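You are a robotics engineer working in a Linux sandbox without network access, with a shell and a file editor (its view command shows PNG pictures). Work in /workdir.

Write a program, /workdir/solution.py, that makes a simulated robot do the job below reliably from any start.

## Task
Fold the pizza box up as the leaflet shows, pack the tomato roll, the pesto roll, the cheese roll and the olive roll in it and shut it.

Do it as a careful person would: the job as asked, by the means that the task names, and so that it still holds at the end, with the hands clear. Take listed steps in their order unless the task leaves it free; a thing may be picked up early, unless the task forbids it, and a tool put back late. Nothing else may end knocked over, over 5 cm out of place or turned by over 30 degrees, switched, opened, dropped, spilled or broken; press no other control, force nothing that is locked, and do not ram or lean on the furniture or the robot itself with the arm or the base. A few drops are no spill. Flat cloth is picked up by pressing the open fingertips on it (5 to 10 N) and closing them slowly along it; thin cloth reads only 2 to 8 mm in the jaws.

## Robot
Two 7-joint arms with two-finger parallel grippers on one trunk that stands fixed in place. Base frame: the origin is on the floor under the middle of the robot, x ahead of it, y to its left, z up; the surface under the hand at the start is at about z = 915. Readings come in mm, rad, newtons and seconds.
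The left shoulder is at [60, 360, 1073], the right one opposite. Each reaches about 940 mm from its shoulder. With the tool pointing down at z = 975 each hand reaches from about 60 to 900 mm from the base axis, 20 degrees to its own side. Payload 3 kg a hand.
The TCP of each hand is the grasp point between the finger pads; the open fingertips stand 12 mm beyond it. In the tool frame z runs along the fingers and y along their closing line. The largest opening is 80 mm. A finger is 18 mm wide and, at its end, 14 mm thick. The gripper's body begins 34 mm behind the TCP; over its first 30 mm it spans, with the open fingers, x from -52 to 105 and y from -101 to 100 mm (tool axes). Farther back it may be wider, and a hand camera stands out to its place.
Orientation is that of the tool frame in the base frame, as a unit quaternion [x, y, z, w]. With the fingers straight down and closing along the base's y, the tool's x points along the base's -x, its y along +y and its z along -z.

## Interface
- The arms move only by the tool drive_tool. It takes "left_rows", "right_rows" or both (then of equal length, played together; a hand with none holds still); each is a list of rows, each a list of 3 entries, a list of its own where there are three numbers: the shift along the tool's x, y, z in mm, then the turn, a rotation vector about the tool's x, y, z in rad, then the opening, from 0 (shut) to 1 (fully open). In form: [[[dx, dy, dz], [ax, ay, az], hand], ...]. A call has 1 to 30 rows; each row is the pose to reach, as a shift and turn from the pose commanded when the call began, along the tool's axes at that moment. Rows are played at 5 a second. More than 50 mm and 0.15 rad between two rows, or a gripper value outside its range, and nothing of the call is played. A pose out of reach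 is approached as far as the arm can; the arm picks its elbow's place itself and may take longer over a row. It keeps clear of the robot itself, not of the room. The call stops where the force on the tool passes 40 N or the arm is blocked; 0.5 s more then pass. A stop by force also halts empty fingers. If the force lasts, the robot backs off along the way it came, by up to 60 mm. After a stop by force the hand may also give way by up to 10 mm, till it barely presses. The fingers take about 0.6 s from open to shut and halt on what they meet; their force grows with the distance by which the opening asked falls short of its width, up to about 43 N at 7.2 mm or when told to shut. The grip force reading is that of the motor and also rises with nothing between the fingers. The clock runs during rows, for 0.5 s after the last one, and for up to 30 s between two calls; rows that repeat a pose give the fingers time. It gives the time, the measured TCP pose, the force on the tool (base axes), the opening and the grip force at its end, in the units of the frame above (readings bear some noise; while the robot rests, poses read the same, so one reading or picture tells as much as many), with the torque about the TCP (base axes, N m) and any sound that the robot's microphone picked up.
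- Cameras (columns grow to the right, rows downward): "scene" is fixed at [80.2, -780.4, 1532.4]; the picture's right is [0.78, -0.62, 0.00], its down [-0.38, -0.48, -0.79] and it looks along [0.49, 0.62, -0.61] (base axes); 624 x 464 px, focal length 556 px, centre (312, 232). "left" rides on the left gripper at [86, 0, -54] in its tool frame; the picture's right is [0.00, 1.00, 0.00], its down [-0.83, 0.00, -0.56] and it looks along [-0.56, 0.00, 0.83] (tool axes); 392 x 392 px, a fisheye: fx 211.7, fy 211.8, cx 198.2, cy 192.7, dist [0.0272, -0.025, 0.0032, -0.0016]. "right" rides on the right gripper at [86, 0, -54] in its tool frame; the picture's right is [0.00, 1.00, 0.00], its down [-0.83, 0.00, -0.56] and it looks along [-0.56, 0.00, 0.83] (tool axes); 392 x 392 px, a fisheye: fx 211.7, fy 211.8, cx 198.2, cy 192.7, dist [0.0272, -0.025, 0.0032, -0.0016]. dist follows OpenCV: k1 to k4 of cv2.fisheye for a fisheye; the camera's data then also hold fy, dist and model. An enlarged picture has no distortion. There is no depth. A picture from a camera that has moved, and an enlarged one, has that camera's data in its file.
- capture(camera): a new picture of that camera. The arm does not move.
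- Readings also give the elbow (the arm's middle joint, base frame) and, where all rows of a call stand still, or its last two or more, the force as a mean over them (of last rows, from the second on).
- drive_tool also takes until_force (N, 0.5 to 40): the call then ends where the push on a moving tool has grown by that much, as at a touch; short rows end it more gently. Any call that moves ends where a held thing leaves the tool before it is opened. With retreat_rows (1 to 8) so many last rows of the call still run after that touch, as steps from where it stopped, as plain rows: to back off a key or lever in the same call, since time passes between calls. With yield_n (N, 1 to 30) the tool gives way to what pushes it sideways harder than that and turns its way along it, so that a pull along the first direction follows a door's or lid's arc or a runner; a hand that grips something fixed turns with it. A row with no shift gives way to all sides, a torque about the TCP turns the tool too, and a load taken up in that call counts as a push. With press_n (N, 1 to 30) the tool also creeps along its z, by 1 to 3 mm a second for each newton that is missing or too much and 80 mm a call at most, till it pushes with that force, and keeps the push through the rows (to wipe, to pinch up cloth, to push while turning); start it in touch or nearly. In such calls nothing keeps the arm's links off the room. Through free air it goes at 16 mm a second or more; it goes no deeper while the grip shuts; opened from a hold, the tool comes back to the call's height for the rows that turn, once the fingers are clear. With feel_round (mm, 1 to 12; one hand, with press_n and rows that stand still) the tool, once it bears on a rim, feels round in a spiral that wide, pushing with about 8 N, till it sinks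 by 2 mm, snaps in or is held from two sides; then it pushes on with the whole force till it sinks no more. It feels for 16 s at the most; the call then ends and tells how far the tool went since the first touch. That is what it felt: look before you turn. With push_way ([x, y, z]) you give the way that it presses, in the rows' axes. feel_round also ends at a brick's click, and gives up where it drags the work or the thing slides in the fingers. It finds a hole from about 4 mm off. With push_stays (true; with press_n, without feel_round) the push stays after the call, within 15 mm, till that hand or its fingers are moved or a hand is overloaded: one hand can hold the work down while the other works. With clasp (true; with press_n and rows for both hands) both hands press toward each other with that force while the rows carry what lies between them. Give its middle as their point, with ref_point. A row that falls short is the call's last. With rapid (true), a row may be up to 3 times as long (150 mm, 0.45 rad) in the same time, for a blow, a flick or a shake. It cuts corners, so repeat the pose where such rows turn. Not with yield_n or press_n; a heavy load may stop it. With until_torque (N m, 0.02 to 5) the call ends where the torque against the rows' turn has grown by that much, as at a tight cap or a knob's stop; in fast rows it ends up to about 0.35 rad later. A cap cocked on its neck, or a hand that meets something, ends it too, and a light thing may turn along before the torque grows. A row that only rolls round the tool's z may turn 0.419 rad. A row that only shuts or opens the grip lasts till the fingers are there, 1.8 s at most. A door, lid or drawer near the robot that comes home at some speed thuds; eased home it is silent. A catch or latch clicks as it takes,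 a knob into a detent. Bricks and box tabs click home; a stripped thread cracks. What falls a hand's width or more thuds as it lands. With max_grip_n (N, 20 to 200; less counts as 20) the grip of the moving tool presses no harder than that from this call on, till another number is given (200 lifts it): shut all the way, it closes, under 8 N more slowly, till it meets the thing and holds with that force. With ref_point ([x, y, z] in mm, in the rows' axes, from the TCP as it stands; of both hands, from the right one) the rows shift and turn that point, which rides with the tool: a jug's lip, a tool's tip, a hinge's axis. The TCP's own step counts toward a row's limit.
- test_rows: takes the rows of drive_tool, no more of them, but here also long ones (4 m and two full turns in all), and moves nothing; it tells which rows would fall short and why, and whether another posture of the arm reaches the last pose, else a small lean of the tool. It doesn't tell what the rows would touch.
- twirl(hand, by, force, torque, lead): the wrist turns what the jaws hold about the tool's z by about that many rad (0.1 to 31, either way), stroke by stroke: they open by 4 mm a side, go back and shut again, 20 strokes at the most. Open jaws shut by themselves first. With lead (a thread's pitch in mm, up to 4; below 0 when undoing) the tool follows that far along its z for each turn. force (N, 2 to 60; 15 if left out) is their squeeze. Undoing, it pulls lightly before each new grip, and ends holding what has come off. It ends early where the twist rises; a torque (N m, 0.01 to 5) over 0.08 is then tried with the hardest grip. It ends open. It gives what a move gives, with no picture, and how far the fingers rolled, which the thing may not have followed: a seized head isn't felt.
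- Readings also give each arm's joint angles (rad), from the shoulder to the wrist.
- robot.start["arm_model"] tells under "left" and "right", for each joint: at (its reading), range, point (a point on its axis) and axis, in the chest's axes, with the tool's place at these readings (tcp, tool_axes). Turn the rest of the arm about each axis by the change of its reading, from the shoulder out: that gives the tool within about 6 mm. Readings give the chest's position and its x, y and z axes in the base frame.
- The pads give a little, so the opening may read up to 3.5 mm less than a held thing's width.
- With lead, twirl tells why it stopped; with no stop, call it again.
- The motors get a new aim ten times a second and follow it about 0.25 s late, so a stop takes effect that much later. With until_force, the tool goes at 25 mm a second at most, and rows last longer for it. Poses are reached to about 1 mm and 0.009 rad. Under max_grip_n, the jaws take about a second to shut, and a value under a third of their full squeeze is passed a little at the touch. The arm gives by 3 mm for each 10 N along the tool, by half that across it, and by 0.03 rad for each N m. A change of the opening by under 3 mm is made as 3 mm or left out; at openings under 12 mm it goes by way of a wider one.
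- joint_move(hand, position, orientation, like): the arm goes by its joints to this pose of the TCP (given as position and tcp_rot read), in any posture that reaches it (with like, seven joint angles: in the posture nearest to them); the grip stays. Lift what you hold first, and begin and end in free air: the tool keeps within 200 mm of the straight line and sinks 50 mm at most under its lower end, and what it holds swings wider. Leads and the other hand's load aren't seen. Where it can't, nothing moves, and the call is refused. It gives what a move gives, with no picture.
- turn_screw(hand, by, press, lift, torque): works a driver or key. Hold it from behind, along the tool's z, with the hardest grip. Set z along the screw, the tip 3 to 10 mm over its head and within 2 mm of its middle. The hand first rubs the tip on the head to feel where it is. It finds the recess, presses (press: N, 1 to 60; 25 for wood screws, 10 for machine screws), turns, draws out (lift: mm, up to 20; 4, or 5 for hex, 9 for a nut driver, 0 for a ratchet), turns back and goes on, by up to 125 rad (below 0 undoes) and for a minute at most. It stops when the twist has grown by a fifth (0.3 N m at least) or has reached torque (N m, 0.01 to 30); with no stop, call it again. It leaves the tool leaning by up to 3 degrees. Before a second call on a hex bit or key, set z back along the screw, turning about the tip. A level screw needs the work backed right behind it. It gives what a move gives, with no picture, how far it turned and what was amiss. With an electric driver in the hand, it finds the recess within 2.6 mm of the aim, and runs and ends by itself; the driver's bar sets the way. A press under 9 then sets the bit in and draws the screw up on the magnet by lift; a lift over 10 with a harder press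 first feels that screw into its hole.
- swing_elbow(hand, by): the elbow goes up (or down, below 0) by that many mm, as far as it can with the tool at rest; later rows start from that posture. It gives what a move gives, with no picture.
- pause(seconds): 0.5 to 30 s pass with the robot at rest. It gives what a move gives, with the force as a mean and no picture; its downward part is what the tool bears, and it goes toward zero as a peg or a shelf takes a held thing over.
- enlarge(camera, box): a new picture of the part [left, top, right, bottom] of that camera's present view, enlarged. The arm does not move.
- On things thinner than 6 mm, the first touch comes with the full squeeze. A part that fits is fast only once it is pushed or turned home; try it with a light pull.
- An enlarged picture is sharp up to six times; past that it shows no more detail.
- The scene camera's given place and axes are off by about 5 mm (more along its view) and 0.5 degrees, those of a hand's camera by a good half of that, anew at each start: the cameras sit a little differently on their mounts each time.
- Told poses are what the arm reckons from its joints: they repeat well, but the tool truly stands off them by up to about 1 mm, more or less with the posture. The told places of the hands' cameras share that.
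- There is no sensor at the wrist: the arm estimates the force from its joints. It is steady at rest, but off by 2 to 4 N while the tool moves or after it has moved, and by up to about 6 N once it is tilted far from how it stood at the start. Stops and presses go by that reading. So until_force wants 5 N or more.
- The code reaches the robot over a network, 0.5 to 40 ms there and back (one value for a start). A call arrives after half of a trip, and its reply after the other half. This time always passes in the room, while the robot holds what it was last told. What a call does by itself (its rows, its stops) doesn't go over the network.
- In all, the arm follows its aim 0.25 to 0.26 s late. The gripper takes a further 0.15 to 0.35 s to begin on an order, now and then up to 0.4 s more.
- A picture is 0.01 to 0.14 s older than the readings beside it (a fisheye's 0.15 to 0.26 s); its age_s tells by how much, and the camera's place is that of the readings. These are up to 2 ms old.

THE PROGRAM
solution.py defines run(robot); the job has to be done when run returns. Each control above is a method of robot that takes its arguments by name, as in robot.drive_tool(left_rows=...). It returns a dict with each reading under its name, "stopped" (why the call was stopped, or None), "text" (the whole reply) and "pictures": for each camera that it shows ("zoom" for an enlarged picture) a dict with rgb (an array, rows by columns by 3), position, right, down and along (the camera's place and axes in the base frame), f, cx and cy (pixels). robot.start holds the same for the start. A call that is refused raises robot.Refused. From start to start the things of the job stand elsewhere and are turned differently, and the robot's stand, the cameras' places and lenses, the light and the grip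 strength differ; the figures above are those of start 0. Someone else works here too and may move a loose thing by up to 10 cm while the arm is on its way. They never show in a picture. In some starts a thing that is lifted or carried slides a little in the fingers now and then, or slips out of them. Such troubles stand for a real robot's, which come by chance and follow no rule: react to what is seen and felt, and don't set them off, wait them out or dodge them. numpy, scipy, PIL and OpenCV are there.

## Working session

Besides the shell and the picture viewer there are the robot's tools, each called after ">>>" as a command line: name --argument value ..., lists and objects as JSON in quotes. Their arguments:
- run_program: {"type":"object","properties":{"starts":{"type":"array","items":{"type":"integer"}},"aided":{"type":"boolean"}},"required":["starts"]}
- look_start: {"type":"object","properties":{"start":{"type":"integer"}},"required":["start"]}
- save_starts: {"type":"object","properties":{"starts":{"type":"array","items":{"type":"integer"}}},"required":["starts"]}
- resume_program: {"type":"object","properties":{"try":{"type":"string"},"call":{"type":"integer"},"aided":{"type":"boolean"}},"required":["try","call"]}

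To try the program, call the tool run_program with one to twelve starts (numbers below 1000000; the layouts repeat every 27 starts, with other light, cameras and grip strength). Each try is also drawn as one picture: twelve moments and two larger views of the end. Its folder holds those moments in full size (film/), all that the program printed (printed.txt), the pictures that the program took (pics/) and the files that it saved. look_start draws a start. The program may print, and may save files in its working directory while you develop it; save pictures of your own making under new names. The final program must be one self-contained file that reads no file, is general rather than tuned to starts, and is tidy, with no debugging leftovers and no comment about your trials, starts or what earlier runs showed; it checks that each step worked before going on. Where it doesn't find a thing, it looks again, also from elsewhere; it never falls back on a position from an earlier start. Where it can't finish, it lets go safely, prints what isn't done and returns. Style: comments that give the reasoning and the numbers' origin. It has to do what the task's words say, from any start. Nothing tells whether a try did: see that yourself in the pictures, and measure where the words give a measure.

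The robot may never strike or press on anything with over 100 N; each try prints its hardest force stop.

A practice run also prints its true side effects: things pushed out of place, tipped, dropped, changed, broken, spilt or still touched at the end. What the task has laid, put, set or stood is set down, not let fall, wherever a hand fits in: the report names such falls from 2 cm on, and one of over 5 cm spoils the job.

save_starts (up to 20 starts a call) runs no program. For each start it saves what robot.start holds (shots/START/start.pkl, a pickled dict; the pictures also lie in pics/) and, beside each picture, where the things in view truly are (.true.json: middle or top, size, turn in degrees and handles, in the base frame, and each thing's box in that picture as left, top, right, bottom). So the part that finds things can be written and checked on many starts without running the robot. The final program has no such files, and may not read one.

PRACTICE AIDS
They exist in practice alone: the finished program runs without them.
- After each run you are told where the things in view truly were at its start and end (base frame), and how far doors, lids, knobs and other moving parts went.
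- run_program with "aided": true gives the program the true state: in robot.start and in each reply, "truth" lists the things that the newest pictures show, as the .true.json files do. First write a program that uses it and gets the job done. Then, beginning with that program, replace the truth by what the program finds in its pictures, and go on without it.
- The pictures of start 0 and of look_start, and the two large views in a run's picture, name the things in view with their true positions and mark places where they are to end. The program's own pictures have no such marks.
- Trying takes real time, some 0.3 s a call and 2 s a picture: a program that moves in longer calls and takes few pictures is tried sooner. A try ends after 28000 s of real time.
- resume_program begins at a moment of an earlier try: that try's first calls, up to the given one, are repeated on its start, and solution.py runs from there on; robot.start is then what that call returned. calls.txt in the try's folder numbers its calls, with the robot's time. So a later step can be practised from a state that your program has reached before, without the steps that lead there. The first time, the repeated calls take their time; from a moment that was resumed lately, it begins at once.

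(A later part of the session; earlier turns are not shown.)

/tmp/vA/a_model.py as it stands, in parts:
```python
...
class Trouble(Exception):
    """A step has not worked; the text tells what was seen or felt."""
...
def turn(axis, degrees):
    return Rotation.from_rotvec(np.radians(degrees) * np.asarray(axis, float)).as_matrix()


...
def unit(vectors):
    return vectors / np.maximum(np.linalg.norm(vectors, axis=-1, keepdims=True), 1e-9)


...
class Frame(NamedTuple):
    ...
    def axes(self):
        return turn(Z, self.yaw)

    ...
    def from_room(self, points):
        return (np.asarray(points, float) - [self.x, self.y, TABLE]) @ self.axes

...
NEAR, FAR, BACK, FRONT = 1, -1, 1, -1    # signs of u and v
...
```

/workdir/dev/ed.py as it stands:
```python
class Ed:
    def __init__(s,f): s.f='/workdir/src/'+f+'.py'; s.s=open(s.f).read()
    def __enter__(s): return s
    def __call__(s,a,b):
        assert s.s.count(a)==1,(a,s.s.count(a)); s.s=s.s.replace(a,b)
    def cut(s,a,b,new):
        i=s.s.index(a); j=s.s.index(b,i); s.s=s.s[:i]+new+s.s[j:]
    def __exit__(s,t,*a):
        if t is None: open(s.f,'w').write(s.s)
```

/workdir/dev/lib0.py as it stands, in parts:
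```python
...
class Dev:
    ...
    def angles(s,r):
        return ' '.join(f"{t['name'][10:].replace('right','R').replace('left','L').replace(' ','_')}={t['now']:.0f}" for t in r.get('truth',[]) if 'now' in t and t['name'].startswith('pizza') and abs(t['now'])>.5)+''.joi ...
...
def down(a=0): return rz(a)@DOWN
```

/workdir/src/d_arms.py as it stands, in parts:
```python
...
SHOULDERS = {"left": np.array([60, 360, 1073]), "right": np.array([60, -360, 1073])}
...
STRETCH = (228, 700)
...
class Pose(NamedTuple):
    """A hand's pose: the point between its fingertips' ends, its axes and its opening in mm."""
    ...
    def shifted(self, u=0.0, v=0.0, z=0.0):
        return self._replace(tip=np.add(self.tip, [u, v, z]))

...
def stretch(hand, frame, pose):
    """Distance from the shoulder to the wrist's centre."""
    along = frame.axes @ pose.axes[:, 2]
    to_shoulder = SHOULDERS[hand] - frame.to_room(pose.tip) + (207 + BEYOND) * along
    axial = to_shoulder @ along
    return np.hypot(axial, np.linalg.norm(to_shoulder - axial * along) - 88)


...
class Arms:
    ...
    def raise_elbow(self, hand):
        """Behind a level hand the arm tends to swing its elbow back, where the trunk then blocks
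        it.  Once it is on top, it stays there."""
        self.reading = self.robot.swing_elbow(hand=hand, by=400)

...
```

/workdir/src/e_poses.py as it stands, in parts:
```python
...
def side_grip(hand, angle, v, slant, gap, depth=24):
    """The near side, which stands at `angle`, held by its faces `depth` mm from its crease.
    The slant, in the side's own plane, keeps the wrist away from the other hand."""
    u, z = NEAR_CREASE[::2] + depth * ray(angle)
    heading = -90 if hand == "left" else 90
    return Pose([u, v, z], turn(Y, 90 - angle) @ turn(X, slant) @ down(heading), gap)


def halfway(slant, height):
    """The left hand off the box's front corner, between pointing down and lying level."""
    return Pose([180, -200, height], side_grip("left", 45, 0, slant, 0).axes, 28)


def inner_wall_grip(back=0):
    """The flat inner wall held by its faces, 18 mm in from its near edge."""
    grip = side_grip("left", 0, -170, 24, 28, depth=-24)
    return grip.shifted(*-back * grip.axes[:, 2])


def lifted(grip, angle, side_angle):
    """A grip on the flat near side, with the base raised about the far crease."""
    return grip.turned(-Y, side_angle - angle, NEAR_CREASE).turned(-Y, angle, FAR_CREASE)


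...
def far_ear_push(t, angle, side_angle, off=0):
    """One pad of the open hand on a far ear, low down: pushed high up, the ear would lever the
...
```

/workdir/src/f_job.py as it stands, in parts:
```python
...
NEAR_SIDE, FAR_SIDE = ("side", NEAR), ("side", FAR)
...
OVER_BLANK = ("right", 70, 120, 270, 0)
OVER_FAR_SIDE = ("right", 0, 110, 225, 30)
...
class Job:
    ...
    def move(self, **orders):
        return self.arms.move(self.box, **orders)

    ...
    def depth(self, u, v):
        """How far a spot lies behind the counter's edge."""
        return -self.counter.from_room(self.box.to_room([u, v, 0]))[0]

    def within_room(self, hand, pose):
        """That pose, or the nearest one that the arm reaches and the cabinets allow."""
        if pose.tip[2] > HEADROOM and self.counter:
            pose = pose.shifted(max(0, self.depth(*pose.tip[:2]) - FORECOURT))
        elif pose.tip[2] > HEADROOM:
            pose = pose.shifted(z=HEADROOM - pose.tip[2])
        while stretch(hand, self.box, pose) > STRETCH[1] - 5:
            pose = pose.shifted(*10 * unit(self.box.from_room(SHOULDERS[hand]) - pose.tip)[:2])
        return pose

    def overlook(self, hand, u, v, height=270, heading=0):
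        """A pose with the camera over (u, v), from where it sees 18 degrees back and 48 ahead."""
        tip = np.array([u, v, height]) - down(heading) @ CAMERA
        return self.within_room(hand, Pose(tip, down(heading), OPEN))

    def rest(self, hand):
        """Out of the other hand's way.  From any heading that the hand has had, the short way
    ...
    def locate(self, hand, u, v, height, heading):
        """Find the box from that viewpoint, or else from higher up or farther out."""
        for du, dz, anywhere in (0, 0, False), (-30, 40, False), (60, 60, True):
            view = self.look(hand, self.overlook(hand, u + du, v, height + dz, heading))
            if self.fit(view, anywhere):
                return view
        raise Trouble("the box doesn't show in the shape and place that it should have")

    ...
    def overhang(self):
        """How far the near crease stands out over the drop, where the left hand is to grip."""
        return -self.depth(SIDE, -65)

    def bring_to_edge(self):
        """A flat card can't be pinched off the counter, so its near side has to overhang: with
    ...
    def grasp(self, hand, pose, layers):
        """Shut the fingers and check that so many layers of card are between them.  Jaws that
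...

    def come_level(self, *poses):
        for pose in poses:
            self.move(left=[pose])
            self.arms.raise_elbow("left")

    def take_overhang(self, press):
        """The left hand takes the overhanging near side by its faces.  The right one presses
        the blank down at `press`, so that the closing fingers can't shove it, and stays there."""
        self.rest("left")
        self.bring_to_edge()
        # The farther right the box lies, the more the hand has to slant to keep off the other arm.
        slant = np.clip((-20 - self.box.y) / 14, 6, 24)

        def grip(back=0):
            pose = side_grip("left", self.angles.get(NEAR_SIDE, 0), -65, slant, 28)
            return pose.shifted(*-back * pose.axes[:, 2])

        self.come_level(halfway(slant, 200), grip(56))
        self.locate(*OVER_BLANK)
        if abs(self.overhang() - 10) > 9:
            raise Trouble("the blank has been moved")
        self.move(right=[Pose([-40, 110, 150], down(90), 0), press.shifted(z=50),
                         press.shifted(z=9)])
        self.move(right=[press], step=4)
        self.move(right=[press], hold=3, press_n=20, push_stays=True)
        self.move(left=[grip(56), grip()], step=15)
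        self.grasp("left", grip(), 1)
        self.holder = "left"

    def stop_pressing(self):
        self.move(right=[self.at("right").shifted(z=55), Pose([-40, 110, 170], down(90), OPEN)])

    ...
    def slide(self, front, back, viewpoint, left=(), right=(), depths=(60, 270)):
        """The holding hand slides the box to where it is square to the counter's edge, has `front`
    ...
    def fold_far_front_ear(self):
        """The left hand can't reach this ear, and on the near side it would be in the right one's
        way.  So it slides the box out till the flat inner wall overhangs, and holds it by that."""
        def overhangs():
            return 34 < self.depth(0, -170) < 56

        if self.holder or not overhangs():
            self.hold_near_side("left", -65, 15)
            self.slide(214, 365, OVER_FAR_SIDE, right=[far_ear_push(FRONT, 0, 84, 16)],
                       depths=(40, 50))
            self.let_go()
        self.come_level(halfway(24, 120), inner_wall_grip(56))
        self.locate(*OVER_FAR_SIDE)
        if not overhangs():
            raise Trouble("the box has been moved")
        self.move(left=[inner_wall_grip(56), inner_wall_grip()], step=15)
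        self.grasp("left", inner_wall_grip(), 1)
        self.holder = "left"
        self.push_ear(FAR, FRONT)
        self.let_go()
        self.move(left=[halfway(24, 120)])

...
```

```bash
cd /workdir; cat > /tmp/p2.py <<'E'
exec(open('/workdir/dev/ed.py').read())
with Ed('f_job') as e:
    e("halfway(slant, 200)","halfway(slant)")
    e("self.come_level(halfway(24, 120), ","self.come_level(halfway(24), ")
    e("[halfway(24, 120)]","[halfway(24)]")
with Ed('e_poses') as e:
    e("def halfway(slant, height):","def halfway(slant):")
    e("[180, -200, height]","[180, -200, 200]")
E
python3 /tmp/p2.py; G=30 python3 dev/dry2.py 6 11 0 12 2>&1 | grep -v 'square the\|near back  push' | cut -c1-200; cat dev/mk.py | head -40; python3 dev/mk.py until=start+the+front
```

```text
start 6 (534.0, -223.0, 176.0) 285
   t 604 farside:76,-205 fronear:50,-205 backear:240,-205 wallover:210,-205 backear:170,-205 backwall:110,-90 nearwing:250,-90 theflap:90,-90
start 11 (604.0, -180.0, -166.0) 385
   fold in the far front  come_level gap 225 L8R5 l: ERR 12 lim 0.00 j4 low 103 stretch 194 
   fold in the far front  fold_far_front_ear gap 269 L5R2 r: lim 0.76 j4 low 204 stretch 203 
   fold in the far front  fold_far_front_ear gap 247 L8R8 l: lim 0.05 j4 low 52 stretch 203 
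   fold in the far front  fold_far_front_ear gap 86 L8R5 l: ERR 16 lim 0.00 j4 low 118 stretch 200 
   fold in the far front  <module> gap 95 L8R5 r: lim 0.76 j4 low 140 stretch 194 
   fold in the near back  hold_near_side gap 227 L8R5 r: lim 0.49 j4 low 204 stretch 194 
   fold in the near back  hold_near_side gap 138 L7R8 l: lim 0.10 j4 low 133 stretch 194 
   t 602 farside:76,-136 fronear:50,-136 backear:120,-136 wallover:100,-128 backear:90,-128 backwall:90,-21 nearwing:130,-21 theflap:90,-21
start 0 (628.0, -220.0, 174.0) 435
   t 591 fronear:50,-218 backear:90,-218 backwall:90,-156 nearwing:100,-156 theflap:90,-156
start 12 (674.0, -289.0, 157.0) 535
   roll 2 right [-33.  33.] [676, 503]
   t 598 fronear:50,-289 backear:90,-289 backwall:90,-197 boxdown:60,-182
# mk.py [clean] [from=RUNDIR:step] [until=step] [trace=a,b] : build solution.py
import sys,ast
s=''.join(open(f'/workdir/src/{f}.py').read().rstrip('\n')+'\n\n\n' for f in('a_model','b_vision','c_things','d_arms','e_poses','f_job')).rstrip('\n')+'\n'
if 'clean' not in sys.argv:
    s+=open('/workdir/dev/dbg.py').read()
    for a in sys.argv[1:]:
        k,v=a.split('=')
        if k=='from':
            d,st=v.replace('+',' ').split(':'); r=[x for x in map(ast.literal_eval,open(f'/workdir/runs/{d}/states.txt')) if st in x[1]][0]; s+=f'RESUME={r!r}\n'; print('resume',d,'call',r[0])
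        if k=='until': s+=f'UNTIL={v.replace(chr(43),chr(32))!r}\n'
        if k=='trace': s+=f'TRACE={tuple(v.split(","))!r}\n'
        if k=='extra': s+=open(f'/workdir/dev/{v}.py').read()
        if k=='scene': s+=f'SCENE={v}\n'
open('/workdir/solution.py','w').write(s); compile(s,'solution.py','exec')
```

```bash
cd /workdir; cat > /tmp/p3.py <<'E'
exec(open('/workdir/dev/ed.py').read())
src=open('/workdir/src/f_job.py').read()
a=src.index('    def come_level(self'); b=src.index('    def stop_pressing')
src=src[:a]+'''    def level_grip(self, v, depth, angle, back=0):
        """The left hand on a panel that overhangs, or `back` mm short of it.  The farther right
        that lies, the more the hand has to slant to keep off the other arm."""
        grip = side_grip("left", angle, v, np.clip((45 + v - self.box.y) / 14, 6, 24), 28, depth)
        return grip.shifted(*-back * grip.axes[:, 2])

    def come_level(self, grip):
        for pose in halfway(grip), grip:
            self.move(left=[pose])
            self.arms.raise_elbow("left")

    def take_overhang(self, press):
        """The left hand takes the overhanging near side by its faces.  The right one presses
        the blank down at `press`, so that the closing fingers can't shove it, and stays there."""
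        grip = partial(self.level_grip, -65, 24, self.angles.get(NEAR_SIDE, 0))
        self.rest("left")
        self.bring_to_edge()
        self.come_level(grip(56))
        self.locate(*OVER_BLANK)
        if abs(self.overhang() - 10) > 9:
            raise Trouble("the blank has been moved")
        self.move(right=[Pose([-40, 110, 150], down(90), 0), press.shifted(z=50),
                         press.shifted(z=9)])
        self.move(right=[press], step=4)
        self.move(right=[press], hold=3, press_n=20, push_stays=True)
        self.move(left=[grip(56), grip()], step=15)
        self.grasp("left", grip(), 1)
        self.holder = "left"

'''+src[b:]
open('/workdir/src/f_job.py','w').write(src)
with Ed('f_job') as e:
    e('''            return 34 < self.depth(0, -170) < 56

''','''            return 34 < self.depth(0, -176) < 56

        grip = partial(self.level_grip, -176, -24, 0)
''')
    e("self.come_level(halfway(24), inner_wall_grip(56))","self.come_level(grip(56))")
    e("[inner_wall_grip(56), inner_wall_grip()]","[grip(56), grip()]")
    e('"left", inner_wall_grip(), 1','"left", grip(), 1')
    e("[halfway(24)]","[halfway(grip())]")
src=open('/workdir/src/e_poses.py').read()
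a=src.index('def halfway('); b=src.index('def lifted(')
src=src[:a]+'''def halfway(grip):
    """Clear of the box, halfway between pointing down and lying level for that grip."""
    return Pose([180, -170, 200], turn(Y, -45) @ grip.axes, grip.gap)


'''+src[b:]
open('/workdir/src/e_poses.py','w').write(src)
E
python3 /tmp/p3.py; (G=45 python3 dev/dry2.py 6 11 0 12 6,90 3 11,30 2>&1 & G=45 python3 dev/dry2.py 8 1 2 4 5 7 9 2>&1 > /tmp/o2; wait; cat /tmp/o2) | grep  'start \|far front\|far back ear\|far back e\|near side\|hold_near' | grep -v 'square' | cut -c1-200
```

```text
start 6 (534.0, -223.0, 176.0) 285
   start the far side take_overhang gap 39 L5R2 l: lim 0.70 j4 low 77  
   start the far side grasp gap 39 L5R2 l: lim 0.73 j4 low 77  
   start the far side start_far_side gap 36 L5R2 l: lim 0.66 j4 low 78  
   start the far side start_far_side gap 37 L5R2 l: lim 0.66 j4 low 78  
   start the far side stop_pressing gap 35 L5R2 r: lim 0.21 j7 low 51  
   start the far side <module> gap 35 L5R2 r: lim 0.42 j4 low 204  
   fold in the far back e push_ear gap 44 L8R5 r: lim 0.20 j4 low 46  
   fold in the far back e push_ear gap 45 L8R5 r: lim 0.27 j4 low 60  
   fold in the far back e push_ear gap 45 L7R5 r: lim 0.20 j4 low 56  
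start 11 (604.0, -180.0, -166.0) 385
   fold in the far back e push_ear gap 43 L7R5 r: lim 0.55 j4 low 46  
   fold in the far back e push_ear gap 43 L7R5 r: lim 0.65 j4 low 60  
   fold in the far back e push_ear gap 43 L7R5 r: lim 0.55 j4 low 56  
start 0 (628.0, -220.0, 174.0) 435
   fold in the far back e push_ear gap 38 L8R5 r: lim 0.66 j4 low 46  
   fold in the far back e push_ear gap 38 L8R5 r: lim 0.73 j4 low 60  
   fold in the far back e push_ear gap 41 L8R5 r: lim 0.66 j4 low 56  
   fold in the far front  fold_far_front_ear gap 44 L8R5 l: lim 0.42 j4 low 128  
start 12 (674.0, -289.0, 157.0) 535
   fold in the far back e push_ear gap 38 L8R5 r: lim 1.01 j4 low 46  
   fold in the far back e push_ear gap 38 L8R5 r: lim 1.07 j4 low 60  
   fold in the far back e push_ear gap 41 L8R5 r: lim 1.01 j4 low 56  
   fold in the far front  fold_far_front_ear gap 40 L8R5 l: lim 0.71 j4 low 126  
start 6,90 (534.0, -133.0, 176.0) 285
   fold in the far back e push_ear gap 41 L7R5 r: lim 0.28 j4 low 46  
   fold in the far back e push_ear gap 42 L7R5 r: lim 0.39 j4 low 60  
   fold in the far back e push_ear gap 41 L7R5 r: lim 0.28 j4 low 56  
start 3 (621.0, -218.0, -170.0) 385
   fold in the far back e push_ear gap 39 L8R5 r: lim 0.50 j4 low 46  
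   fold in the far back e push_ear gap 39 L8R5 r: lim 0.56 j4 low 60  
   fold in the far back e push_ear gap 42 L8R5 r: lim 0.50 j4 low 56  
start 11,30 (604.0, -150.0, -166.0) 385
   fold in the far back e push_ear gap 42 L7R5 r: lim 0.58 j4 low 46  
   fold in the far back e push_ear gap 42 L7R5 r: lim 0.69 j4 low 60  
   fold in the far back e push_ear gap 42 L7R5 r: lim 0.58 j4 low 56  
   fold in the far front  fold_far_front_ear gap 221 L5R2 r: lim 0.79 j4 low 204 stretch 222 
   fold in the far front  fold_far_front_ear gap 221 L5R2 l: lim 0.16 j4 low 57 stretch 222 
   fold in the far front  fold_far_front_ear gap 55 L8R5 l: lim 0.04 j4 low 128 stretch 221 
start 8 (728.0, -338.0, -165.0) 585
   fold in the far back e push_ear gap 40 L8R5 r: lim 1.06 j4 low 46  
   fold in the far back e push_ear gap 40 L8R5 r: lim 1.26 j2 low 60  
   fold in the far back e push_ear gap 43 L8R5 r: lim 1.23 j4 low 56  
   fold in the far front  fold_far_front_ear gap 33 L8R5 l: lim 0.63 j5 low 125  
   fold in the far front  <module> gap 41 L8R5 r: lim 1.15 j4 low 140  
start 1 (725.0, -241.0, -167.0) 585
   fold in the far back e push_ear gap 38 L8R5 r: lim 1.10 j4 low 46  
   fold in the far back e push_ear gap 38 L8R5 r: lim 1.23 j2 low 60  
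   fold in the far back e push_ear gap 41 L8R5 r: lim 1.24 j4 low 56  
   fold in the far front  fold_far_front_ear gap 42 L8R5 l: lim 0.64 j4 low 128  
start 2 (720.0, -190.0, 178.0) 585
   fold in the far back e push_ear gap 36 L8R5 r: lim 1.09 j4 low 46  
   fold in the far back e push_ear gap 36 L8R5 r: lim 1.22 j2 low 60  
   fold in the far back e push_ear gap 38 L8R5 r: lim 1.23 j2 low 56  
   fold in the far front  fold_far_front_ear gap 43 L8R5 l: lim 0.59 j4 low 128  
start 4 (625.0, -111.0, -178.0) 435
   fold in the far back e push_ear gap 40 L8R5 r: lim 0.74 j4 low 46  
   fold in the far back e push_ear gap 40 L8R5 r: lim 0.85 j4 low 60  
   fold in the far back e push_ear gap 42 L7R5 r: lim 0.74 j4 low 56  
start 5 (701.0, -186.0, 176.0) 535
   fold in the far back e push_ear gap 36 L8R5 r: lim 1.04 j4 low 46  
   fold in the far back e push_ear gap 36 L8R5 r: lim 1.13 j4 low 60  
   fold in the far back e push_ear gap 39 L8R5 r: lim 1.04 j4 low 56  
   fold in the far front  fold_far_front_ear gap 44 L8R5 l: lim 0.48 j4 low 128  
start 7 (715.0, -87.0, 150.0) 535
   fold in the far back e push_ear gap 38 L8R5 r: lim 1.13 j4 low 46  
   fold in the far back e push_ear gap 38 L8R5 r: lim 1.26 j4 low 60  
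   fold in the far back e push_ear gap 41 L8R5 r: lim 1.13 j4 low 56  
start 9 (701.0, -257.0, 153.0) 535
   fold in the far back e push_ear gap 37 L8R5 r: lim 1.02 j4 low 46  
   fold in the far back e push_ear gap 37 L8R5 r: lim 1.08 j4 low 60  
   fold in the far back e push_ear gap 40 L8R5 r: lim 1.02 j4 low 56  
   fold in the far front  fold_far_front_ear gap 43 L8R5 l: lim 0.64 j4 low 127  
```

```bash
cd /workdir; cat > /tmp/p4.py <<'E'
exec(open('/workdir/dev/ed.py').read())
with Ed('f_job') as e:
    e('''            self.slide(214, 365, OVER_FAR_SIDE, right=[far_ear_push(FRONT, 0, 84, 16)],
                       depths=(40, 50))
''','''            self.slide(214, 365, OVER_FAR_SIDE, left=[halfway(grip()), grip(56), grip()],
                       right=[far_ear_push(FRONT, 0, 84, 16)], depths=(40, 50))
''')
    e("self.move(left=[halfway(grip())])","self.move(left=[halfway(grip())], right=[self.overlook(*OVER_FAR_SIDE)])")
E
python3 /tmp/p4.py; (G=35 python3 dev/dry2.py 6,130 11,60 4 2>&1 & G=35 python3 dev/dry2.py 8 1 7 2>&1 > /tmp/o2; wait; cat /tmp/o2) | grep -v 'square\|near back  push' | cut -c1-200; python3 dev/mk.py until=roll+the+front; sed -n 1,80p dev/dbg.py
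```

```text
start 6,130 (534.0, -93.0, 176.0) 285
   fold in the far front  come_level gap 205 L8R5 l: ERR 12 lim 0.00 j4 low 113  
   fold in the far front  fold_far_front_ear gap 250 L5R2 r: lim 0.57 j4 low 204 stretch 198 
   fold in the far front  fold_far_front_ear gap 240 L8R8 l: lim 0.08 j4 low 57 stretch 198 
   fold in the far front  grasp gap 240 L8R8 l: lim 0.08 j4 low 57 stretch 196 
   fold in the far front  push_ear gap 93 L8R8 r: lim 0.59 j4 low 46 stretch 196 
   fold in the far front  push_ear gap 82 L8R8 r: lim 0.52 j4 low 46 stretch 196 
   fold in the far front  push_ear gap 131 L8R8 r: lim 0.52 j4 low 60 stretch 196 
   fold in the far front  push_ear gap 123 L8R8 r: lim 0.53 j4 low 56 stretch 196 
   fold in the far front  let_go gap 141 L5R5 l: lim 0.08 j4 low 57 stretch 196 
   fold in the far front  let_go gap 166 L5R5 l: lim 0.08 j4 low 87 stretch 196 
   fold in the far front  fold_far_front_ear gap 124 L8R5 l: ERR 12 lim 0.00 j4 low 128 r: lim 0.57 j4 low 140 stretch 199 
   fold in the far wing fold_on_lid gap 138 L8R8 l: lim 0.17 j4 low 51 r: ERR 14 lim 0.00 j7 low 125  
   t 595 farside:76,-75 fronear:50,-75 backear:150,-22 wallover:90,34 nearwing:180,75 theflap:90,75 boxdown:90,55
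start 11,60 (604.0, -120.0, -166.0) 385
   fold in the far front  come_level gap 196 L8R5 l: ERR 41 lim 0.00 j4 low 113  
   fold in the far front  fold_far_front_ear gap 251 L5R2 r: lim 0.83 j4 low 204 stretch 197 
   fold in the far front  fold_far_front_ear gap 240 L8R8 l: lim 0.07 j4 low 57 stretch 197 
   fold in the far front  grasp gap 240 L8R8 l: lim 0.14 j4 low 57 stretch 221 
   fold in the far front  push_ear gap 93 L8R8 r: lim 0.86 j4 low 46 stretch 221 
   fold in the far front  push_ear gap 82 L8R8 r: lim 0.78 j4 low 46 stretch 221 
   fold in the far front  push_ear gap 131 L8R8 r: lim 0.78 j4 low 60 stretch 221 
   fold in the far front  push_ear gap 119 L8R5 r: lim 0.79 j4 low 56 stretch 221 
   fold in the far front  let_go gap 141 L5R5 l: lim 0.14 j4 low 57 stretch 221 
   fold in the far front  let_go gap 165 L5R5 l: lim 0.07 j4 low 87 stretch 221 
   fold in the far front  fold_far_front_ear gap 114 L8R5 l: ERR 44 lim 0.00 j4 low 128 r: lim 0.83 j4 low 140 stretch 196 
   t 591 farside:76,-76 fronear:50,-76 backear:90,-68 backwall:90,39 nearwing:90,60
start 4 (625.0, -111.0, -178.0) 435
   t 585 fronear:50,-110 backear:90,-110 backwall:90,-41
start 8 (728.0, -338.0, -165.0) 585
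   roll 0 right [-33.  33.] [676, 542]
   roll 1 left [ 33. -33.] [666, 703]
   roll 2 right [33. 33.] [605, 477]
   roll 3 right [-33. -33.] [656, 555]
   t 602 fronear:50,-334 backear:70,-312 wallover:70,-256 backear:90,-247 backwall:60,-250 nearwing:90,-243 boxdown:60,-235
start 1 (725.0, -241.0, -167.0) 585
   t 598 farside:76,-213 fronear:50,-213 backear:90,-213 backwall:60,-98 nearwing:90,-98 boxdown:60,-83
start 7 (715.0, -87.0, 150.0) 535
   t 587 fronear:50,-95 backear:90,-95 backwall:70,-41 nearwing:90,-41


# ===== development harness (not part of the program) =====
import pickle, base64, traceback
np.set_printoptions(precision=1, suppress=True, linewidth=200)
_log = open('log.txt', 'w')
def L(*a):
    _log.write(' '.join(str(x) for x in a) + '\n'); _log.flush()
def _tn(name):
    if isinstance(name, str):
        return 'pizza box ' + {'front': 'front wall', 'top': 'wall top', 'inner': 'inner wall', 'back': 'back wall', 'lid': 'lid', 'flap': 'lid flap'}[name]
    side = 'right' if name[1] == 1 else 'left'
    return f'pizza box {side} ' + ('side' if name[0] == 'side' else 'lid wing' if name[0] == 'wing' else ('back' if name[2] == 1 else 'front') + ' ear')
class Spy:
    def __init__(s, r, n=0):
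        s.r = r; s.n = n; s.start = r.start; s.Refused = r.Refused; s.T = {}; s.t = r.start.get('t', 0)
    def __getattr__(s, k):
        def call(**a):
            s.n += 1
            r = getattr(s.r, k)(**a)
            s.t = r.get('t', s.t); s.last = r
            if r.get('truth') and r.get('pictures'): s.T = {t['name']: t for t in r['truth']}
            return r
        return call
    def angles(s):
        sh = lambda n: n[10:].replace('right ', 'N').replace('left ', 'F').replace('lid ', '').replace('front ear', 'fe').replace('back ear', 'be').replace(' wall', '').replace('wall ', '')
        return ' '.join(f"{sh(n)}={t['now']:.0f}" for n, t in sorted(s.T.items()) if 'now' in t and n.startswith('pizza') and abs(t['now']) > .5)
def _err(job, fr=None):
    b = job.robot.T.get('pizza box'); fr = fr or job.box
    if not b: return ''
    d = fr.from_room([*b['centre'][:2], TABLE])
    return f"true-est u {d[0]:.1f} v {d[1]:.1f} yaw {wrap(b['yaw'] - fr.yaw):.1f} tilt {b['tilt']}"
def _wrap(cls, name, after):
    f = getattr(cls, name)
    def g(s, *a, **k):
        r = f(s, *a, **k); after(s, r, *a, **k); return r
    setattr(cls, name, g)
_fits = []
_fit_box = fit_box
def fit_box(*a, **k):
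    f = _fit_box(*a, **k); _fits.append(f); return f
_jfit = Job.fit
def _fit(s, view, anywhere=False):
    _fits.clear(); free = list(s.unsure); other = dict(s.unsure); before = (tuple(s.box), dict(s.angles)); r = _jfit(s, view, anywhere)
    f = next((f for f in _fits if f.frame is s.box), None) or max(_fits, key=lambda f: f.share)
    pickle.dump(dict(lens=dict(view.lens), white=view.white, mount=view.mount.copy(), frame=tuple(f.frame), angles=dict(f.angles), free=free, other=other, before=before, T=s.robot.T), open(f'v{s.robot.n}.pkl', 'wb'))
    sh = lambda k: k if isinstance(k, str) else k[0] + ''.join('+' if x > 0 else '-' for x in k[1:])
    L(f"  #{s.robot.n} fit {'ok' if r else 'BAD'} {np.array(f.frame)} share {f.share:.2f} doubt {f.doubt:.1f}", *[f"{sh(k)}:{(s.angles if r else f.angles)[k]:.0f}/{s.robot.T.get(_tn(k), {}).get('now', '')}" for k in free], _err(s, f.frame), '|', s.robot.angles())
    return r
Job.fit = _fit
_wrap(Job, 'calibrate', lambda s, r, h, v: L('  calib', h, s.cameras[h].mount, f'share {_fits[-1].share:.2f}', _err(s)))
_wrap(Job, 'measure_room', lambda s, r: L('  room', *[s.counter.to_room([0, s.room[w], 0])[1].round() for w in (FRONT, BACK)], 'counter', np.array(s.counter)))
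_wrap(Job, 'slide', lambda s, r, *a, **k: L('  at', np.array(s.box), 'depth', -s.counter.from_room([s.box.x, s.box.y, TABLE])[0].round()))
_wrap(Job, 'count_packed', lambda s, r: L('  packed', np.array(s.packed).tolist(), 'astray', np.array(s.astray).tolist()))
_wrap(Job, 'loose_rolls', lambda s, r: L('  loose', np.round(r).tolist(), 'true', [s.box.from_room(s.robot.T[k + ' roll']['centre']).round().tolist() for k in FILLINGS if k + ' roll' in s.robot.T]))
_print = print
def print(*a):
    L('!!', *a); _print(' '.join(map(str, a))[:170])
_mv = Arms.move; _jl = open('joints.txt', 'w')
def _move(s, frame, **k):
    hs = [h for h in SHOULDERS if h in k]; aim = {h: k[h][-1] for h in hs}
    who = [f for f in traceback.extract_stack() if f.name not in ('move', '_move')][-1]
    try: return _mv(s, frame, **k)
    finally:
        r = s.reading; o = []
        for h in hs:
            m = frame.from_room(s.measured(h, 0).tip)
            o.append(f"{h[0].upper()} {m} e {m - aim[h].tip} F {frame.axes.T @ r[h + '_ft_force']} w {r[h + '_gripper_width']} g {r[h + '_grip_force']}")
        x = [l for l in r['text'].split('\n') if l.startswith('heard') or 'reach' in l]
        L(f"    {'M' if x else 'm'}{s.robot.n} {who.name}:{who.lineno} t{r['t']:.0f}", *o, ('STOP ' + r['stopped'][:110]) if r['stopped'] else '', x or '')
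        _jl.write(f"{s.robot.n} {who.name}:{who.lineno} " + ' '.join(f"{h[0].upper()} q {np.array(r[h + '_joint angles'])} el {np.round(r[h + '_elbow']).astype(int)}" for h in SHOULDERS) + '\n'); _jl.flush()
        if TRACE and who.name in TRACE:
            s.robot.capture(camera='scene'); L('      >', s.robot.angles())
Arms.move = _move
TRACE = (); RESUME = None; UNTIL = None; SCENE = False
_att = Job.attempt; _steps = Job.steps; _init = Job.__init__; _sf = open('states.txt', 'w')
class _Until(Exception): pass
def _attempt(job, title, action, check):
    st = {k: (tuple(v) if isinstance(v, Frame) else v) for k, v in job.__dict__.items() if k in ('box', 'counter', 'angles', 'unsure', 'room', 'holder', 'packed', 'astray')}
    st['cameras'] = {h: tuple(c) for h, c in job.cameras.items()}
```

```bash
cd /workdir; cat > /tmp/p5.py <<'E'
exec(open('/workdir/dev/ed.py').read())
with Ed('f_job') as e:
    e("left=[halfway(grip()), grip(56), grip()]","left=[grip(56), grip()]")
    e('''        while stretch(hand, self.box, pose) > STRETCH[1] - 5:
            pose = pose.shifted(*10 * unit(self.box.from_room(SHOULDERS[hand]) - pose.tip)[:2])
        return pose
''','''        inward = 10 * unit(self.box.from_room(SHOULDERS[hand]) - pose.tip)[:2]
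        while stretch(hand, self.box, pose) > STRETCH[1] - 5:
            pose = pose.shifted(*inward)
        while stretch(hand, self.box, pose) < STRETCH[0] + 5:
            pose = pose.shifted(*-inward)
        return pose
''')
    e('''    def come_level(self, grip):
        for pose in halfway(grip), grip:
''','''    def halfway(self, grip):
        """Clear of the box, halfway between pointing down and lying level for that grip."""
        return self.within_room("left", Pose([180, -170, 200], turn(Y, -45) @ grip.axes, grip.gap))

    def come_level(self, grip):
        for pose in self.halfway(grip), grip:
''')
    e("left=[halfway(grip())]","left=[self.halfway(grip())]")
src=open('/workdir/src/e_poses.py').read()
a=src.index('def halfway('); b=src.index('def lifted(')
open('/workdir/src/e_poses.py','w').write(src[:a]+src[b:])
E
python3 /tmp/p5.py; (G=35 python3 dev/dry2.py 6,130 11,60 11 6 2>&1 & G=35 python3 dev/dry2.py 8 3,100 4,30 7 2>&1 > /tmp/o2; wait; cat /tmp/o2) | grep -v 'square\|near back  push' | cut -c1-200
```

```text
start 6,130 (534.0, -93.0, 176.0) 285
   fold in the far front  come_level gap 205 L8R5 l: ERR 12 lim 0.00 j4 low 113  
   fold in the far front  fold_far_front_ear gap 250 L5R2 r: lim 0.57 j4 low 204 stretch 198 
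   fold in the far front  fold_far_front_ear gap 240 L8R8 l: lim 0.08 j4 low 57 stretch 198 
   fold in the far front  grasp gap 240 L8R8 l: lim 0.08 j4 low 57 stretch 196 
   fold in the far front  push_ear gap 93 L8R8 r: lim 0.59 j4 low 46 stretch 196 
   fold in the far front  push_ear gap 82 L8R8 r: lim 0.52 j4 low 46 stretch 196 
   fold in the far front  push_ear gap 131 L8R8 r: lim 0.52 j4 low 60 stretch 196 
   fold in the far front  push_ear gap 123 L8R8 r: lim 0.53 j4 low 56 stretch 196 
   fold in the far front  let_go gap 141 L5R5 l: lim 0.08 j4 low 57 stretch 196 
   fold in the far front  let_go gap 166 L5R5 l: lim 0.08 j4 low 87 stretch 196 
   fold in the far front  fold_far_front_ear gap 124 L8R5 l: ERR 12 lim 0.00 j4 low 128 r: lim 0.57 j4 low 140 stretch 199 
   fold in the far wing fold_on_lid gap 138 L8R8 l: lim 0.17 j4 low 51 r: ERR 14 lim 0.00 j7 low 125  
   t 595 farside:76,-75 fronear:50,-75 backear:150,-22 wallover:90,34 nearwing:180,75 theflap:90,75 boxdown:90,55
start 11,60 (604.0, -120.0, -166.0) 385
   fold in the far front  come_level gap 189 L8R5 l: ERR 29 lim 0.00 j4 low 113  
   fold in the far front  fold_far_front_ear gap 251 L5R2 r: lim 0.83 j4 low 204 stretch 197 
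   fold in the far front  fold_far_front_ear gap 240 L8R8 l: lim 0.07 j4 low 57 stretch 197 
   fold in the far front  grasp gap 240 L8R8 l: lim 0.14 j4 low 57 stretch 221 
   fold in the far front  push_ear gap 93 L8R8 r: lim 0.86 j4 low 46 stretch 221 
   fold in the far front  push_ear gap 82 L8R8 r: lim 0.78 j4 low 46 stretch 221 
   fold in the far front  push_ear gap 131 L8R8 r: lim 0.78 j4 low 60 stretch 221 
   fold in the far front  push_ear gap 119 L8R5 r: lim 0.79 j4 low 56 stretch 221 
   fold in the far front  let_go gap 141 L5R5 l: lim 0.14 j4 low 57 stretch 221 
   fold in the far front  let_go gap 165 L5R5 l: lim 0.07 j4 low 87 stretch 221 
   fold in the far front  fold_far_front_ear gap 104 L8R5 l: ERR 32 lim 0.00 j4 low 127 r: lim 0.83 j4 low 140 stretch 196 
   t 591 farside:76,-76 fronear:50,-76 backear:90,-68 backwall:90,39 nearwing:90,60
start 11 (604.0, -180.0, -166.0) 385
   t 601 farside:76,-136 fronear:50,-136 backear:120,-136 wallover:100,-128 backear:90,-128 backwall:90,-21 nearwing:130,-21 theflap:90,-21
start 6 (534.0, -223.0, 176.0) 285
   start the far side stop_pressing gap 35 L5R2 r: lim 0.21 j7 low 51  
   t 603 farside:76,-205 fronear:50,-205 backear:240,-205 wallover:210,-205 backear:170,-205 backwall:110,-90 nearwing:250,-90 theflap:90,-90
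start 8 (728.0, -338.0, -165.0) 585
   roll 0 right [-33.  33.] [676, 542]
   roll 1 left [ 33. -33.] [666, 703]
   roll 2 right [33. 33.] [605, 477]
   roll 3 right [-33. -33.] [656, 555]
   t 602 fronear:50,-334 backear:70,-312 wallover:70,-256 backear:90,-247 backwall:60,-250 nearwing:90,-243 boxdown:60,-235
start 3,100 (621.0, -118.0, -170.0) 385
   t 592 fronear:50,-116 backear:110,-108 wallover:90,-99 backwall:90,-39 nearwing:140,-39 theflap:90,-39
start 4,30 (625.0, -81.0, -178.0) 435
   t 585 fronear:50,-96 backear:90,-96 backwall:90,-11
start 7 (715.0, -87.0, 150.0) 535
   t 587 fronear:50,-95 backear:90,-95 backwall:70,-41 nearwing:90,-41
```

```bash
cd /workdir; python3 dev/mk.py until=roll+the+front
```

```text
(no output)
```

>>> run_program --starts '[6,11,8,7]' --aided true

```text
start 6: the program ran to its end; ended at 305 s after 159 calls; force stops 0; side effects: pizza box right side is still touched; picture: runs/085_start6/film.png
truly, at the start (base frame, mm): pizza box middle [534.0, -223.0, 916.0], turned 176.0 degrees; tomato roll middle [368.0, 130.0, 929.0], turned -180.0 degrees; pizza box inside top [534.0, -224.0, 918.0], turned 176.0 degrees; pesto roll middle [452.0, 131.0, 929.0], turned -110.0 degrees; cheese roll middle [368.0, 214.0, 929.0], turned -40.0 degrees; olive roll middle [452.0, 215.0, 929.0], turned 30.0 degrees; toaster lever middle [686.0, 90.0, 1041.0], slid to -0.0 (shut 0.0, open 76.0); pizza box front wall middle [542.0, -107.0, 916.0], turned to -0.0 degrees (shut 90.0, open 0.0); pizza box left front ear middle [653.0, -114.0, 916.0], turned to -0.0 degrees (shut 90.0, open 0.0); pizza box wall top middle [544.0, -80.0, 916.0], turned to -0.0 degrees (shut 90.0, open 0.0); pizza box left side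 middle [644.0, -231.0, 916.0], turned to 0.0 degrees (shut 90.0, open 0.0); pizza box inner wall middle [547.0, -53.0, 916.0], turned to 0.0 degrees (shut 90.0, open 0.0); kitchen scale tare button middle [576.0, 227.0, 934.0], slid to -0.0 (shut 0.0, open 2.0); toaster cancel button middle [580.0, 120.0, 953.0], slid to -0.0 (shut 0.0, open 2.0); kitchen scale middle [660.0, 285.0, 924.0], turned -88.0 degrees; toaster middle [717.0, 90.0, 1010.0], turned -90.0 degrees
truly, at the end (base frame, mm): pizza box middle [536.0, -214.0, 917.0], turned 179.0 degrees; tomato roll middle [368.0, 130.0, 929.0], turned -180.0 degrees; pizza box inside top [536.0, -215.0, 918.0], turned 179.0 degrees; pesto roll middle [452.0, 131.0, 929.0], turned -110.0 degrees; cheese roll middle [368.0, 214.0, 929.0], turned -40.0 degrees; olive roll middle [452.0, 215.0, 929.0], turned 30.0 degrees; pizza box right back ear middle [468.0, -311.0, 945.0], turned to 67.6 degrees (shut 90.0, open 0.0); pizza box right side middle [446.0, -211.0, 941.0], turned to 79.3 degrees (shut 90.0, open 0.0); pizza box back wall middle [534.0, -329.0, 917.0], turned to -0.1 degrees (shut 90.0, open 0.0); pizza box inner wall middle [541.0, -49.0, 946.0], turned to 1.2 degrees (shut 90.0, open 0.0); pizza box left front ear middle [606.0, -117.0, 948.0], turned to 70.3 degrees (shut 90.0, open 0.0); pizza box wall top middle [540.0, -74.0, 936.0], turned to 1.1 degrees (shut 90.0, open 0.0); pizza box left back ear middle [604.0, -314.0, 947.0], turned to 67.9 degrees (shut 90.0, open 0.0); pizza box front wall middle [539.0, -100.0, 926.0], turned to 21.3 degrees (shut 90.0, open 0.0); pizza box right front ear middle [475.0, -112.0, 946.0], turned to 66.8 degrees (shut 90.0, open 0.0); pizza box right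 lid wing middle [430.0, -441.0, 917.0], turned to 0.0 degrees (shut 90.0, open 0.0)
truly, parts that move: toaster lever slides from 0 (shut) to 76 (open) mm: -0 at the start, -0 to -0 on the way, -0 at the end; pizza box front wall turns from 90 (shut) to 0 (open) degrees: -0 at the start, -0.1 to 47.6 on the way, 21.3 at the end; pizza box left front ear turns from 90 (shut) to 0 (open) degrees: -0 at the start, -1.3 to 127.8 on the way, 70.3 at the end; pizza box wall top turns from 90 (shut) to 0 (open) degrees: -0 at the start, -0.2 to 3.2 on the way, 1.1 at the end; pizza box left side turns from 90 (shut) to 0 (open) degrees: 0 at the start, 0 to 135.4 on the way, 72.7 at the end; pizza box inner wall turns from 90 (shut) to 0 (open) degrees: 0 at the start, -0.3 to 1.5 on the way, 1.2 at the end; kitchen scale tare button slides from 0 (shut) to 2 (open) mm: -0 at the start, -0 to -0 on the way, -0 at the end; toaster cancel button slides from 0 (shut) to 2 (open) mm: -0 at the start, -0 to -0 on the way, -0 at the end

start 11: the program ran to its end; ended at 315 s after 161 calls; force stops 0; side effects: pizza box right side is still touched; picture: runs/085_start11/film.png
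truly, at the start (base frame, mm): pizza box middle [604.0, -180.0, 916.0], turned -166.0 degrees; tomato roll middle [585.0, 199.0, 929.0], turned -109.0 degrees; pizza box inside top [605.0, -182.0, 918.0], turned -166.0 degrees; pesto roll middle [613.0, 279.0, 929.0], turned -39.0 degrees; cheese roll middle [506.0, 227.0, 929.0], turned 31.0 degrees; olive roll middle [533.0, 306.0, 929.0], turned 101.0 degrees; pizza box right side middle [497.0, -207.0, 916.0], turned to 0.0 degrees (shut 90.0, open 0.0); pizza box front wall middle [577.0, -68.0, 916.0], turned to -0.0 degrees (shut 90.0, open 0.0); pizza box wall top middle [571.0, -41.0, 916.0], turned to -0.0 degrees (shut 90.0, open 0.0); pizza box right front ear middle [469.0, -92.0, 916.0], turned to -0.0 degrees (shut 90.0, open 0.0); small baking tin middle [559.0, 253.0, 920.0], turned -109.0 degrees; pizza box back wall middle [632.0, -293.0, 916.0], turned to -0.0 degrees (shut 90.0, open 0.0); pizza box left side middle [712.0, -154.0, 916.0], turned to 0.0 degrees (shut 90.0, open 0.0); pizza box inner wall middle [564.0, -15.0, 916.0], turned to 0.0 degrees (shut 90.0, open 0.0); pizza box right back ear middle [524.0, -318.0, 916.0], turned to 0.0 degrees (shut 90.0, open 0.0); pizza box left front ear middle [684.0, -40.0, 916.0], turned to -0.0 degrees (shut 90.0, open 0.0)
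truly, at the end (base frame, mm): pizza box middle [532.0, -170.0, 919.0], turned 179.0 degrees; tomato roll middle [585.0, 199.0, 929.0], turned -109.0 degrees; pizza box inside top [532.0, -171.0, 921.0], turned 179.0 degrees; pesto roll middle [613.0, 279.0, 929.0], turned -39.0 degrees; cheese roll middle [506.0, 227.0, 929.0], turned 31.0 degrees; olive roll middle [533.0, 306.0, 929.0], turned 101.0 degrees; pizza box right back ear middle [463.0, -268.0, 950.0], turned to 64.8 degrees (shut 90.0, open 0.0); pizza box right side middle [441.0, -168.0, 945.0], turned to 77.9 degrees (shut 90.0, open 0.0); pizza box back wall middle [530.0, -285.0, 919.0], turned to -0.2 degrees (shut 90.0, open 0.0); pizza box inner wall middle [535.0, -5.0, 949.0], turned to 1.2 degrees (shut 90.0, open 0.0); pizza box left front ear middle [600.0, -75.0, 948.0], turned to 75.8 degrees (shut 90.0, open 0.0); pizza box wall top middle [535.0, -30.0, 938.0], turned to 1.2 degrees (shut 90.0, open 0.0); pizza box front wall middle [534.0, -55.0, 928.0], turned to 21.6 degrees (shut 90.0, open 0.0); pizza box right lid wing middle [427.0, -397.0, 922.0], turned to 0.1 degrees (shut 90.0, open 0.0); pizza box left back ear middle [600.0, -271.0, 947.0], turned to 63.4 degrees (shut 90.0, open 0.0); pizza box right front ear middle [470.0, -71.0, 950.0], turned to 71.3 degrees (shut 90.0, open 0.0)
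truly, parts that move: pizza box right side turns from 90 (shut) to 0 (open) degrees: 0 at the start, -0.2 to 97.9 on the way, 77.9 at the end; pizza box front wall turns from 90 (shut) to 0 (open) degrees: -0 at the start, -0.1 to 47.6 on the way, 21.6 at the end; pizza box wall top turns from 90 (shut) to 0 (open) degrees: -0 at the start, -0 to 2.2 on the way, 1.2 at the end; pizza box right front ear turns from 90 (shut) to 0 (open) degrees: -0 at the start, -0 to 129 on the way, 71.3 at the end; pizza box back wall turns from 90 (shut) to 0 (open) degrees: -0 at the start, -2.6 to 6.8 on the way, -0.2 at the end; pizza box left side turns from 90 (shut) to 0 (open) degrees: 0 at the start, 0 to 135.2 on the way, 74.6 at the end; pizza box inner wall turns from 90 (shut) to 0 (open) degrees: 0 at the start, 0 to 1.4 on the way, 1.2 at the end; pizza box right back ear turns from 90 (shut) to 0 (open) degrees: 0 at the start, 0 to 117.6 on the way, 64.8 at the end

start 8: the program ran to its end; ended at 343 s after 174 calls; force stops 0; side effects: pizza box right side is still touched; picture: runs/085_start8/film.png
truly, at the start (base frame, mm): pizza box middle [728.0, -338.0, 916.0], turned -165.0 degrees; tomato roll middle [745.0, -30.0, 929.0], turned -95.0 degrees; pizza box inside top [729.0, -340.0, 918.0], turned -165.0 degrees; pesto roll middle [752.0, 54.0, 929.0], turned -25.0 degrees; cheese roll middle [661.0, -23.0, 929.0], turned 45.0 degrees; olive roll middle [668.0, 61.0, 929.0], turned 115.0 degrees; pizza box right side middle [621.0, -367.0, 916.0], turned to 0.0 degrees (shut 90.0, open 0.0); pizza box right front ear middle [591.0, -253.0, 916.0], turned to -0.0 degrees (shut 90.0, open 0.0); small baking tin middle [706.0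, 16.0, 920.0], turned -95.0 degrees; pizza box right back ear middle [652.0, -478.0, 916.0], turned to 0.0 degrees (shut 90.0, open 0.0); pizza box front wall middle [698.0, -226.0, 916.0], turned to -0.0 degrees (shut 90.0, open 0.0); pizza box wall top middle [691.0, -200.0, 916.0], turned to -0.0 degrees (shut 90.0, open 0.0); pizza box inner wall middle [684.0, -174.0, 916.0], turned to 0.0 degrees (shut 90.0, open 0.0); pizza box back wall middle [758.0, -450.0, 916.0], turned to -0.0 degrees (shut 90.0, open 0.0); toaster browning dial middle [877.0, 10.0, 953.0], turned to 100.0 degrees (shut 0.0, open 250.0); pizza box right lid wing middle [691.0, -586.0, 916.0], turned to 0.0 degrees (shut 90.0, open 0.0)
truly, at the end (base frame, mm): pizza box middle [679.0, -307.0, 919.0], turned 173.0 degrees; tomato roll middle [745.0, -30.0, 929.0], turned -95.0 degrees; pizza box inside top [679.0, -308.0, 920.0], turned 173.0 degrees; pesto roll middle [752.0, 54.0, 929.0], turned -25.0 degrees; cheese roll middle [661.0, -23.0, 929.0], turned 45.0 degrees; olive roll middle [668.0, 61.0, 929.0], turned 115.0 degrees; pizza box right back ear middle [600.0, -396.0, 951.0], turned to 69.1 degrees (shut 90.0, open 0.0); pizza box right side middle [587.0, -296.0, 945.0], turned to 73.0 degrees (shut 90.0, open 0.0); pizza box back wall middle [665.0, -422.0, 919.0], turned to -0.0 degrees (shut 90.0, open 0.0); pizza box inner wall middle [699.0, -143.0, 948.0], turned to 1.2 degrees (shut 90.0, open 0.0); pizza box right front ear middle [624.0, -200.0, 952.0], turned to 67.9 degrees (shut 90.0, open 0.0); pizza box left back ear middle [737.0, -413.0, 947.0], turned to 67.3 degrees (shut 90.0, open 0.0); pizza box right lid wing middle [552.0, -523.0, 922.0], turned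 to 0.1 degrees (shut 90.0, open 0.0); pizza box wall top middle [696.0, -168.0, 937.0], turned to 1.2 degrees (shut 90.0, open 0.0); pizza box front wall middle [693.0, -193.0, 928.0], turned to 20.9 degrees (shut 90.0, open 0.0); pizza box lid middle [653.0, -531.0, 919.0], turned to -0.0 degrees (shut 90.0, open 0.0)
truly, parts that move: pizza box right side turns from 90 (shut) to 0 (open) degrees: 0 at the start, -0.5 to 97.9 on the way, 73 at the end; pizza box right front ear turns from 90 (shut) to 0 (open) degrees: -0 at the start, -0 to 123.2 on the way, 67.9 at the end; pizza box right back ear turns from 90 (shut) to 0 (open) degrees: 0 at the start, 0 to 124.9 on the way, 69.1 at the end; pizza box front wall turns from 90 (shut) to 0 (open) degrees: -0 at the start, -0 to 47 on the way, 20.9 at the end; pizza box wall top turns from 90 (shut) to 0 (open) degrees: -0 at the start, -0.3 to 4.5 on the way, 1.2 at the end; pizza box inner wall turns from 90 (shut) to 0 (open) degrees: 0 at the start, -0.4 to 2.8 on the way, 1.2 at the end; pizza box back wall turns from 90 (shut) to 0 (open) degrees: -0 at the start, -2.7 to 7 on the way, -0 at the end; toaster browning dial turns from 0 (shut) to 250 (open) degrees: 100 at the start, 100 to 100 on the way, 100 at the end

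start 7: the program ran to its end; ended at 321 s after 165 calls; force stops 0; side effects: pizza box right side is still touched; picture: runs/085_start7/film.png
truly, at the start (base frame, mm): pizza box middle [715.0, -87.0, 916.0], turned 150.0 degrees; tomato roll middle [666.0, 263.0, 929.0], turned 92.0 degrees; pizza box inside top [714.0, -88.0, 918.0], turned 150.0 degrees; pesto roll middle [670.0, 179.0, 929.0], turned 162.0 degrees; cheese roll middle [750.0, 267.0, 929.0], turned -128.0 degrees; olive roll middle [754.0, 183.0, 929.0], turned -58.0 degrees; pizza box right back ear middle [562.0, -132.0, 916.0], turned to 0.0 degrees (shut 90.0, open 0.0); pizza box right lid wing middle [514.0, -237.0, 916.0], turned to 0.0 degrees (shut 90.0, open 0.0); pizza box back wall middle [658.0, -187.0, 916.0], turned to -0.0 degrees (shut 90.0, open 0.0); pizza box right side middle [618.0, -32.0, 916.0], turned to 0.0 degrees (shut 90.0, open 0.0); pizza box lid middle [603.0, -284.0, 916.0], turned to 0.0 degrees (shut 90.0, open 0.0); pizza box lid flap middle [551.0, -376.0, 916.0], turned to 0.0 degrees (shut 90.0, open 0.0); pizza box left back ear middle [754.0, -241.0, 916.0], turned to 0.0 degrees (shut 90.0, open 0.0); pizza box left lid wing middle [689.0, -336.0, 916.0], turned to 0.0 degrees (shut 90.0, open 0.0); pizza box right front ear middle [676.0, 70.0, 916.0], turned to -0.0 degrees (shut 90.0, open 0.0); small baking tin middle [710.0, 223.0, 920.0], turned 92.0 degrees
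truly, at the end (base frame, mm): pizza box middle [640.0, -87.0, 919.0], turned 177.0 degrees; tomato roll middle [666.0, 263.0, 929.0], turned 92.0 degrees; pizza box inside top [640.0, -89.0, 920.0], turned 177.0 degrees; pesto roll middle [670.0, 179.0, 929.0], turned 162.0 degrees; cheese roll middle [750.0, 267.0, 929.0], turned -128.0 degrees; olive roll middle [754.0, 183.0, 929.0], turned -58.0 degrees; pizza box right back ear middle [567.0, -181.0, 950.0], turned to 69.1 degrees (shut 90.0, open 0.0); pizza box right side middle [548.0, -82.0, 945.0], turned to 74.6 degrees (shut 90.0, open 0.0); pizza box back wall middle [634.0, -203.0, 919.0], turned to -0.0 degrees (shut 90.0, open 0.0); pizza box inner wall middle [649.0, 76.0, 950.0], turned to 1.2 degrees (shut 90.0, open 0.0); pizza box wall top middle [648.0, 52.0, 939.0], turned to 1.2 degrees (shut 90.0, open 0.0); pizza box left front ear middle [714.0, 7.0, 948.0], turned to 70.0 degrees (shut 90.0, open 0.0); pizza box front wall middle [646.0, 27.0, 928.0], turned to 22.7 degrees (shut 90.0, open 0.0); pizza box right front ear middle [579.0, 17.0, 951.0], turned to 66.1 degrees (shut 90.0, open 0.0); pizza box right lid wing middle [527.0, -311.0, 921.0], turned to 0.0 degrees (shut 90.0, open 0.0); pizza box left back ear middle [705.0, -189.0, 947.0], turned to 68.7 degrees (shut 90.0, open 0.0)
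truly, parts that move: pizza box right back ear turns from 90 (shut) to 0 (open) degrees: 0 at the start, 0 to 124.9 on the way, 69.1 at the end; pizza box right lid wing turns from 90 (shut) to 0 (open) degrees: 0 at the start, 0 to 0.1 on the way, 0 at the end; pizza box back wall turns from 90 (shut) to 0 (open) degrees: -0 at the start, -2.7 to 6.7 on the way, -0 at the end; pizza box right side turns from 90 (shut) to 0 (open) degrees: 0 at the start, -0.1 to 98.7 on the way, 74.6 at the end; pizza box lid turns from 90 (shut) to 0 (open) degrees: 0 at the start, -0.1 to 1.9 on the way, -0 at the end; pizza box lid flap turns from 90 (shut) to 0 (open) degrees: 0 at the start, 0 to 0 on the way, 0 at the end; pizza box left back ear turns from 90 (shut) to 0 (open) degrees: 0 at the start, -0.9 to 124.6 on the way, 68.7 at the end; pizza box left lid wing turns from 90 (shut) to 0 (open) degrees: 0 at the start, 0 to 33.2 on the way, 14.5 at the end
```

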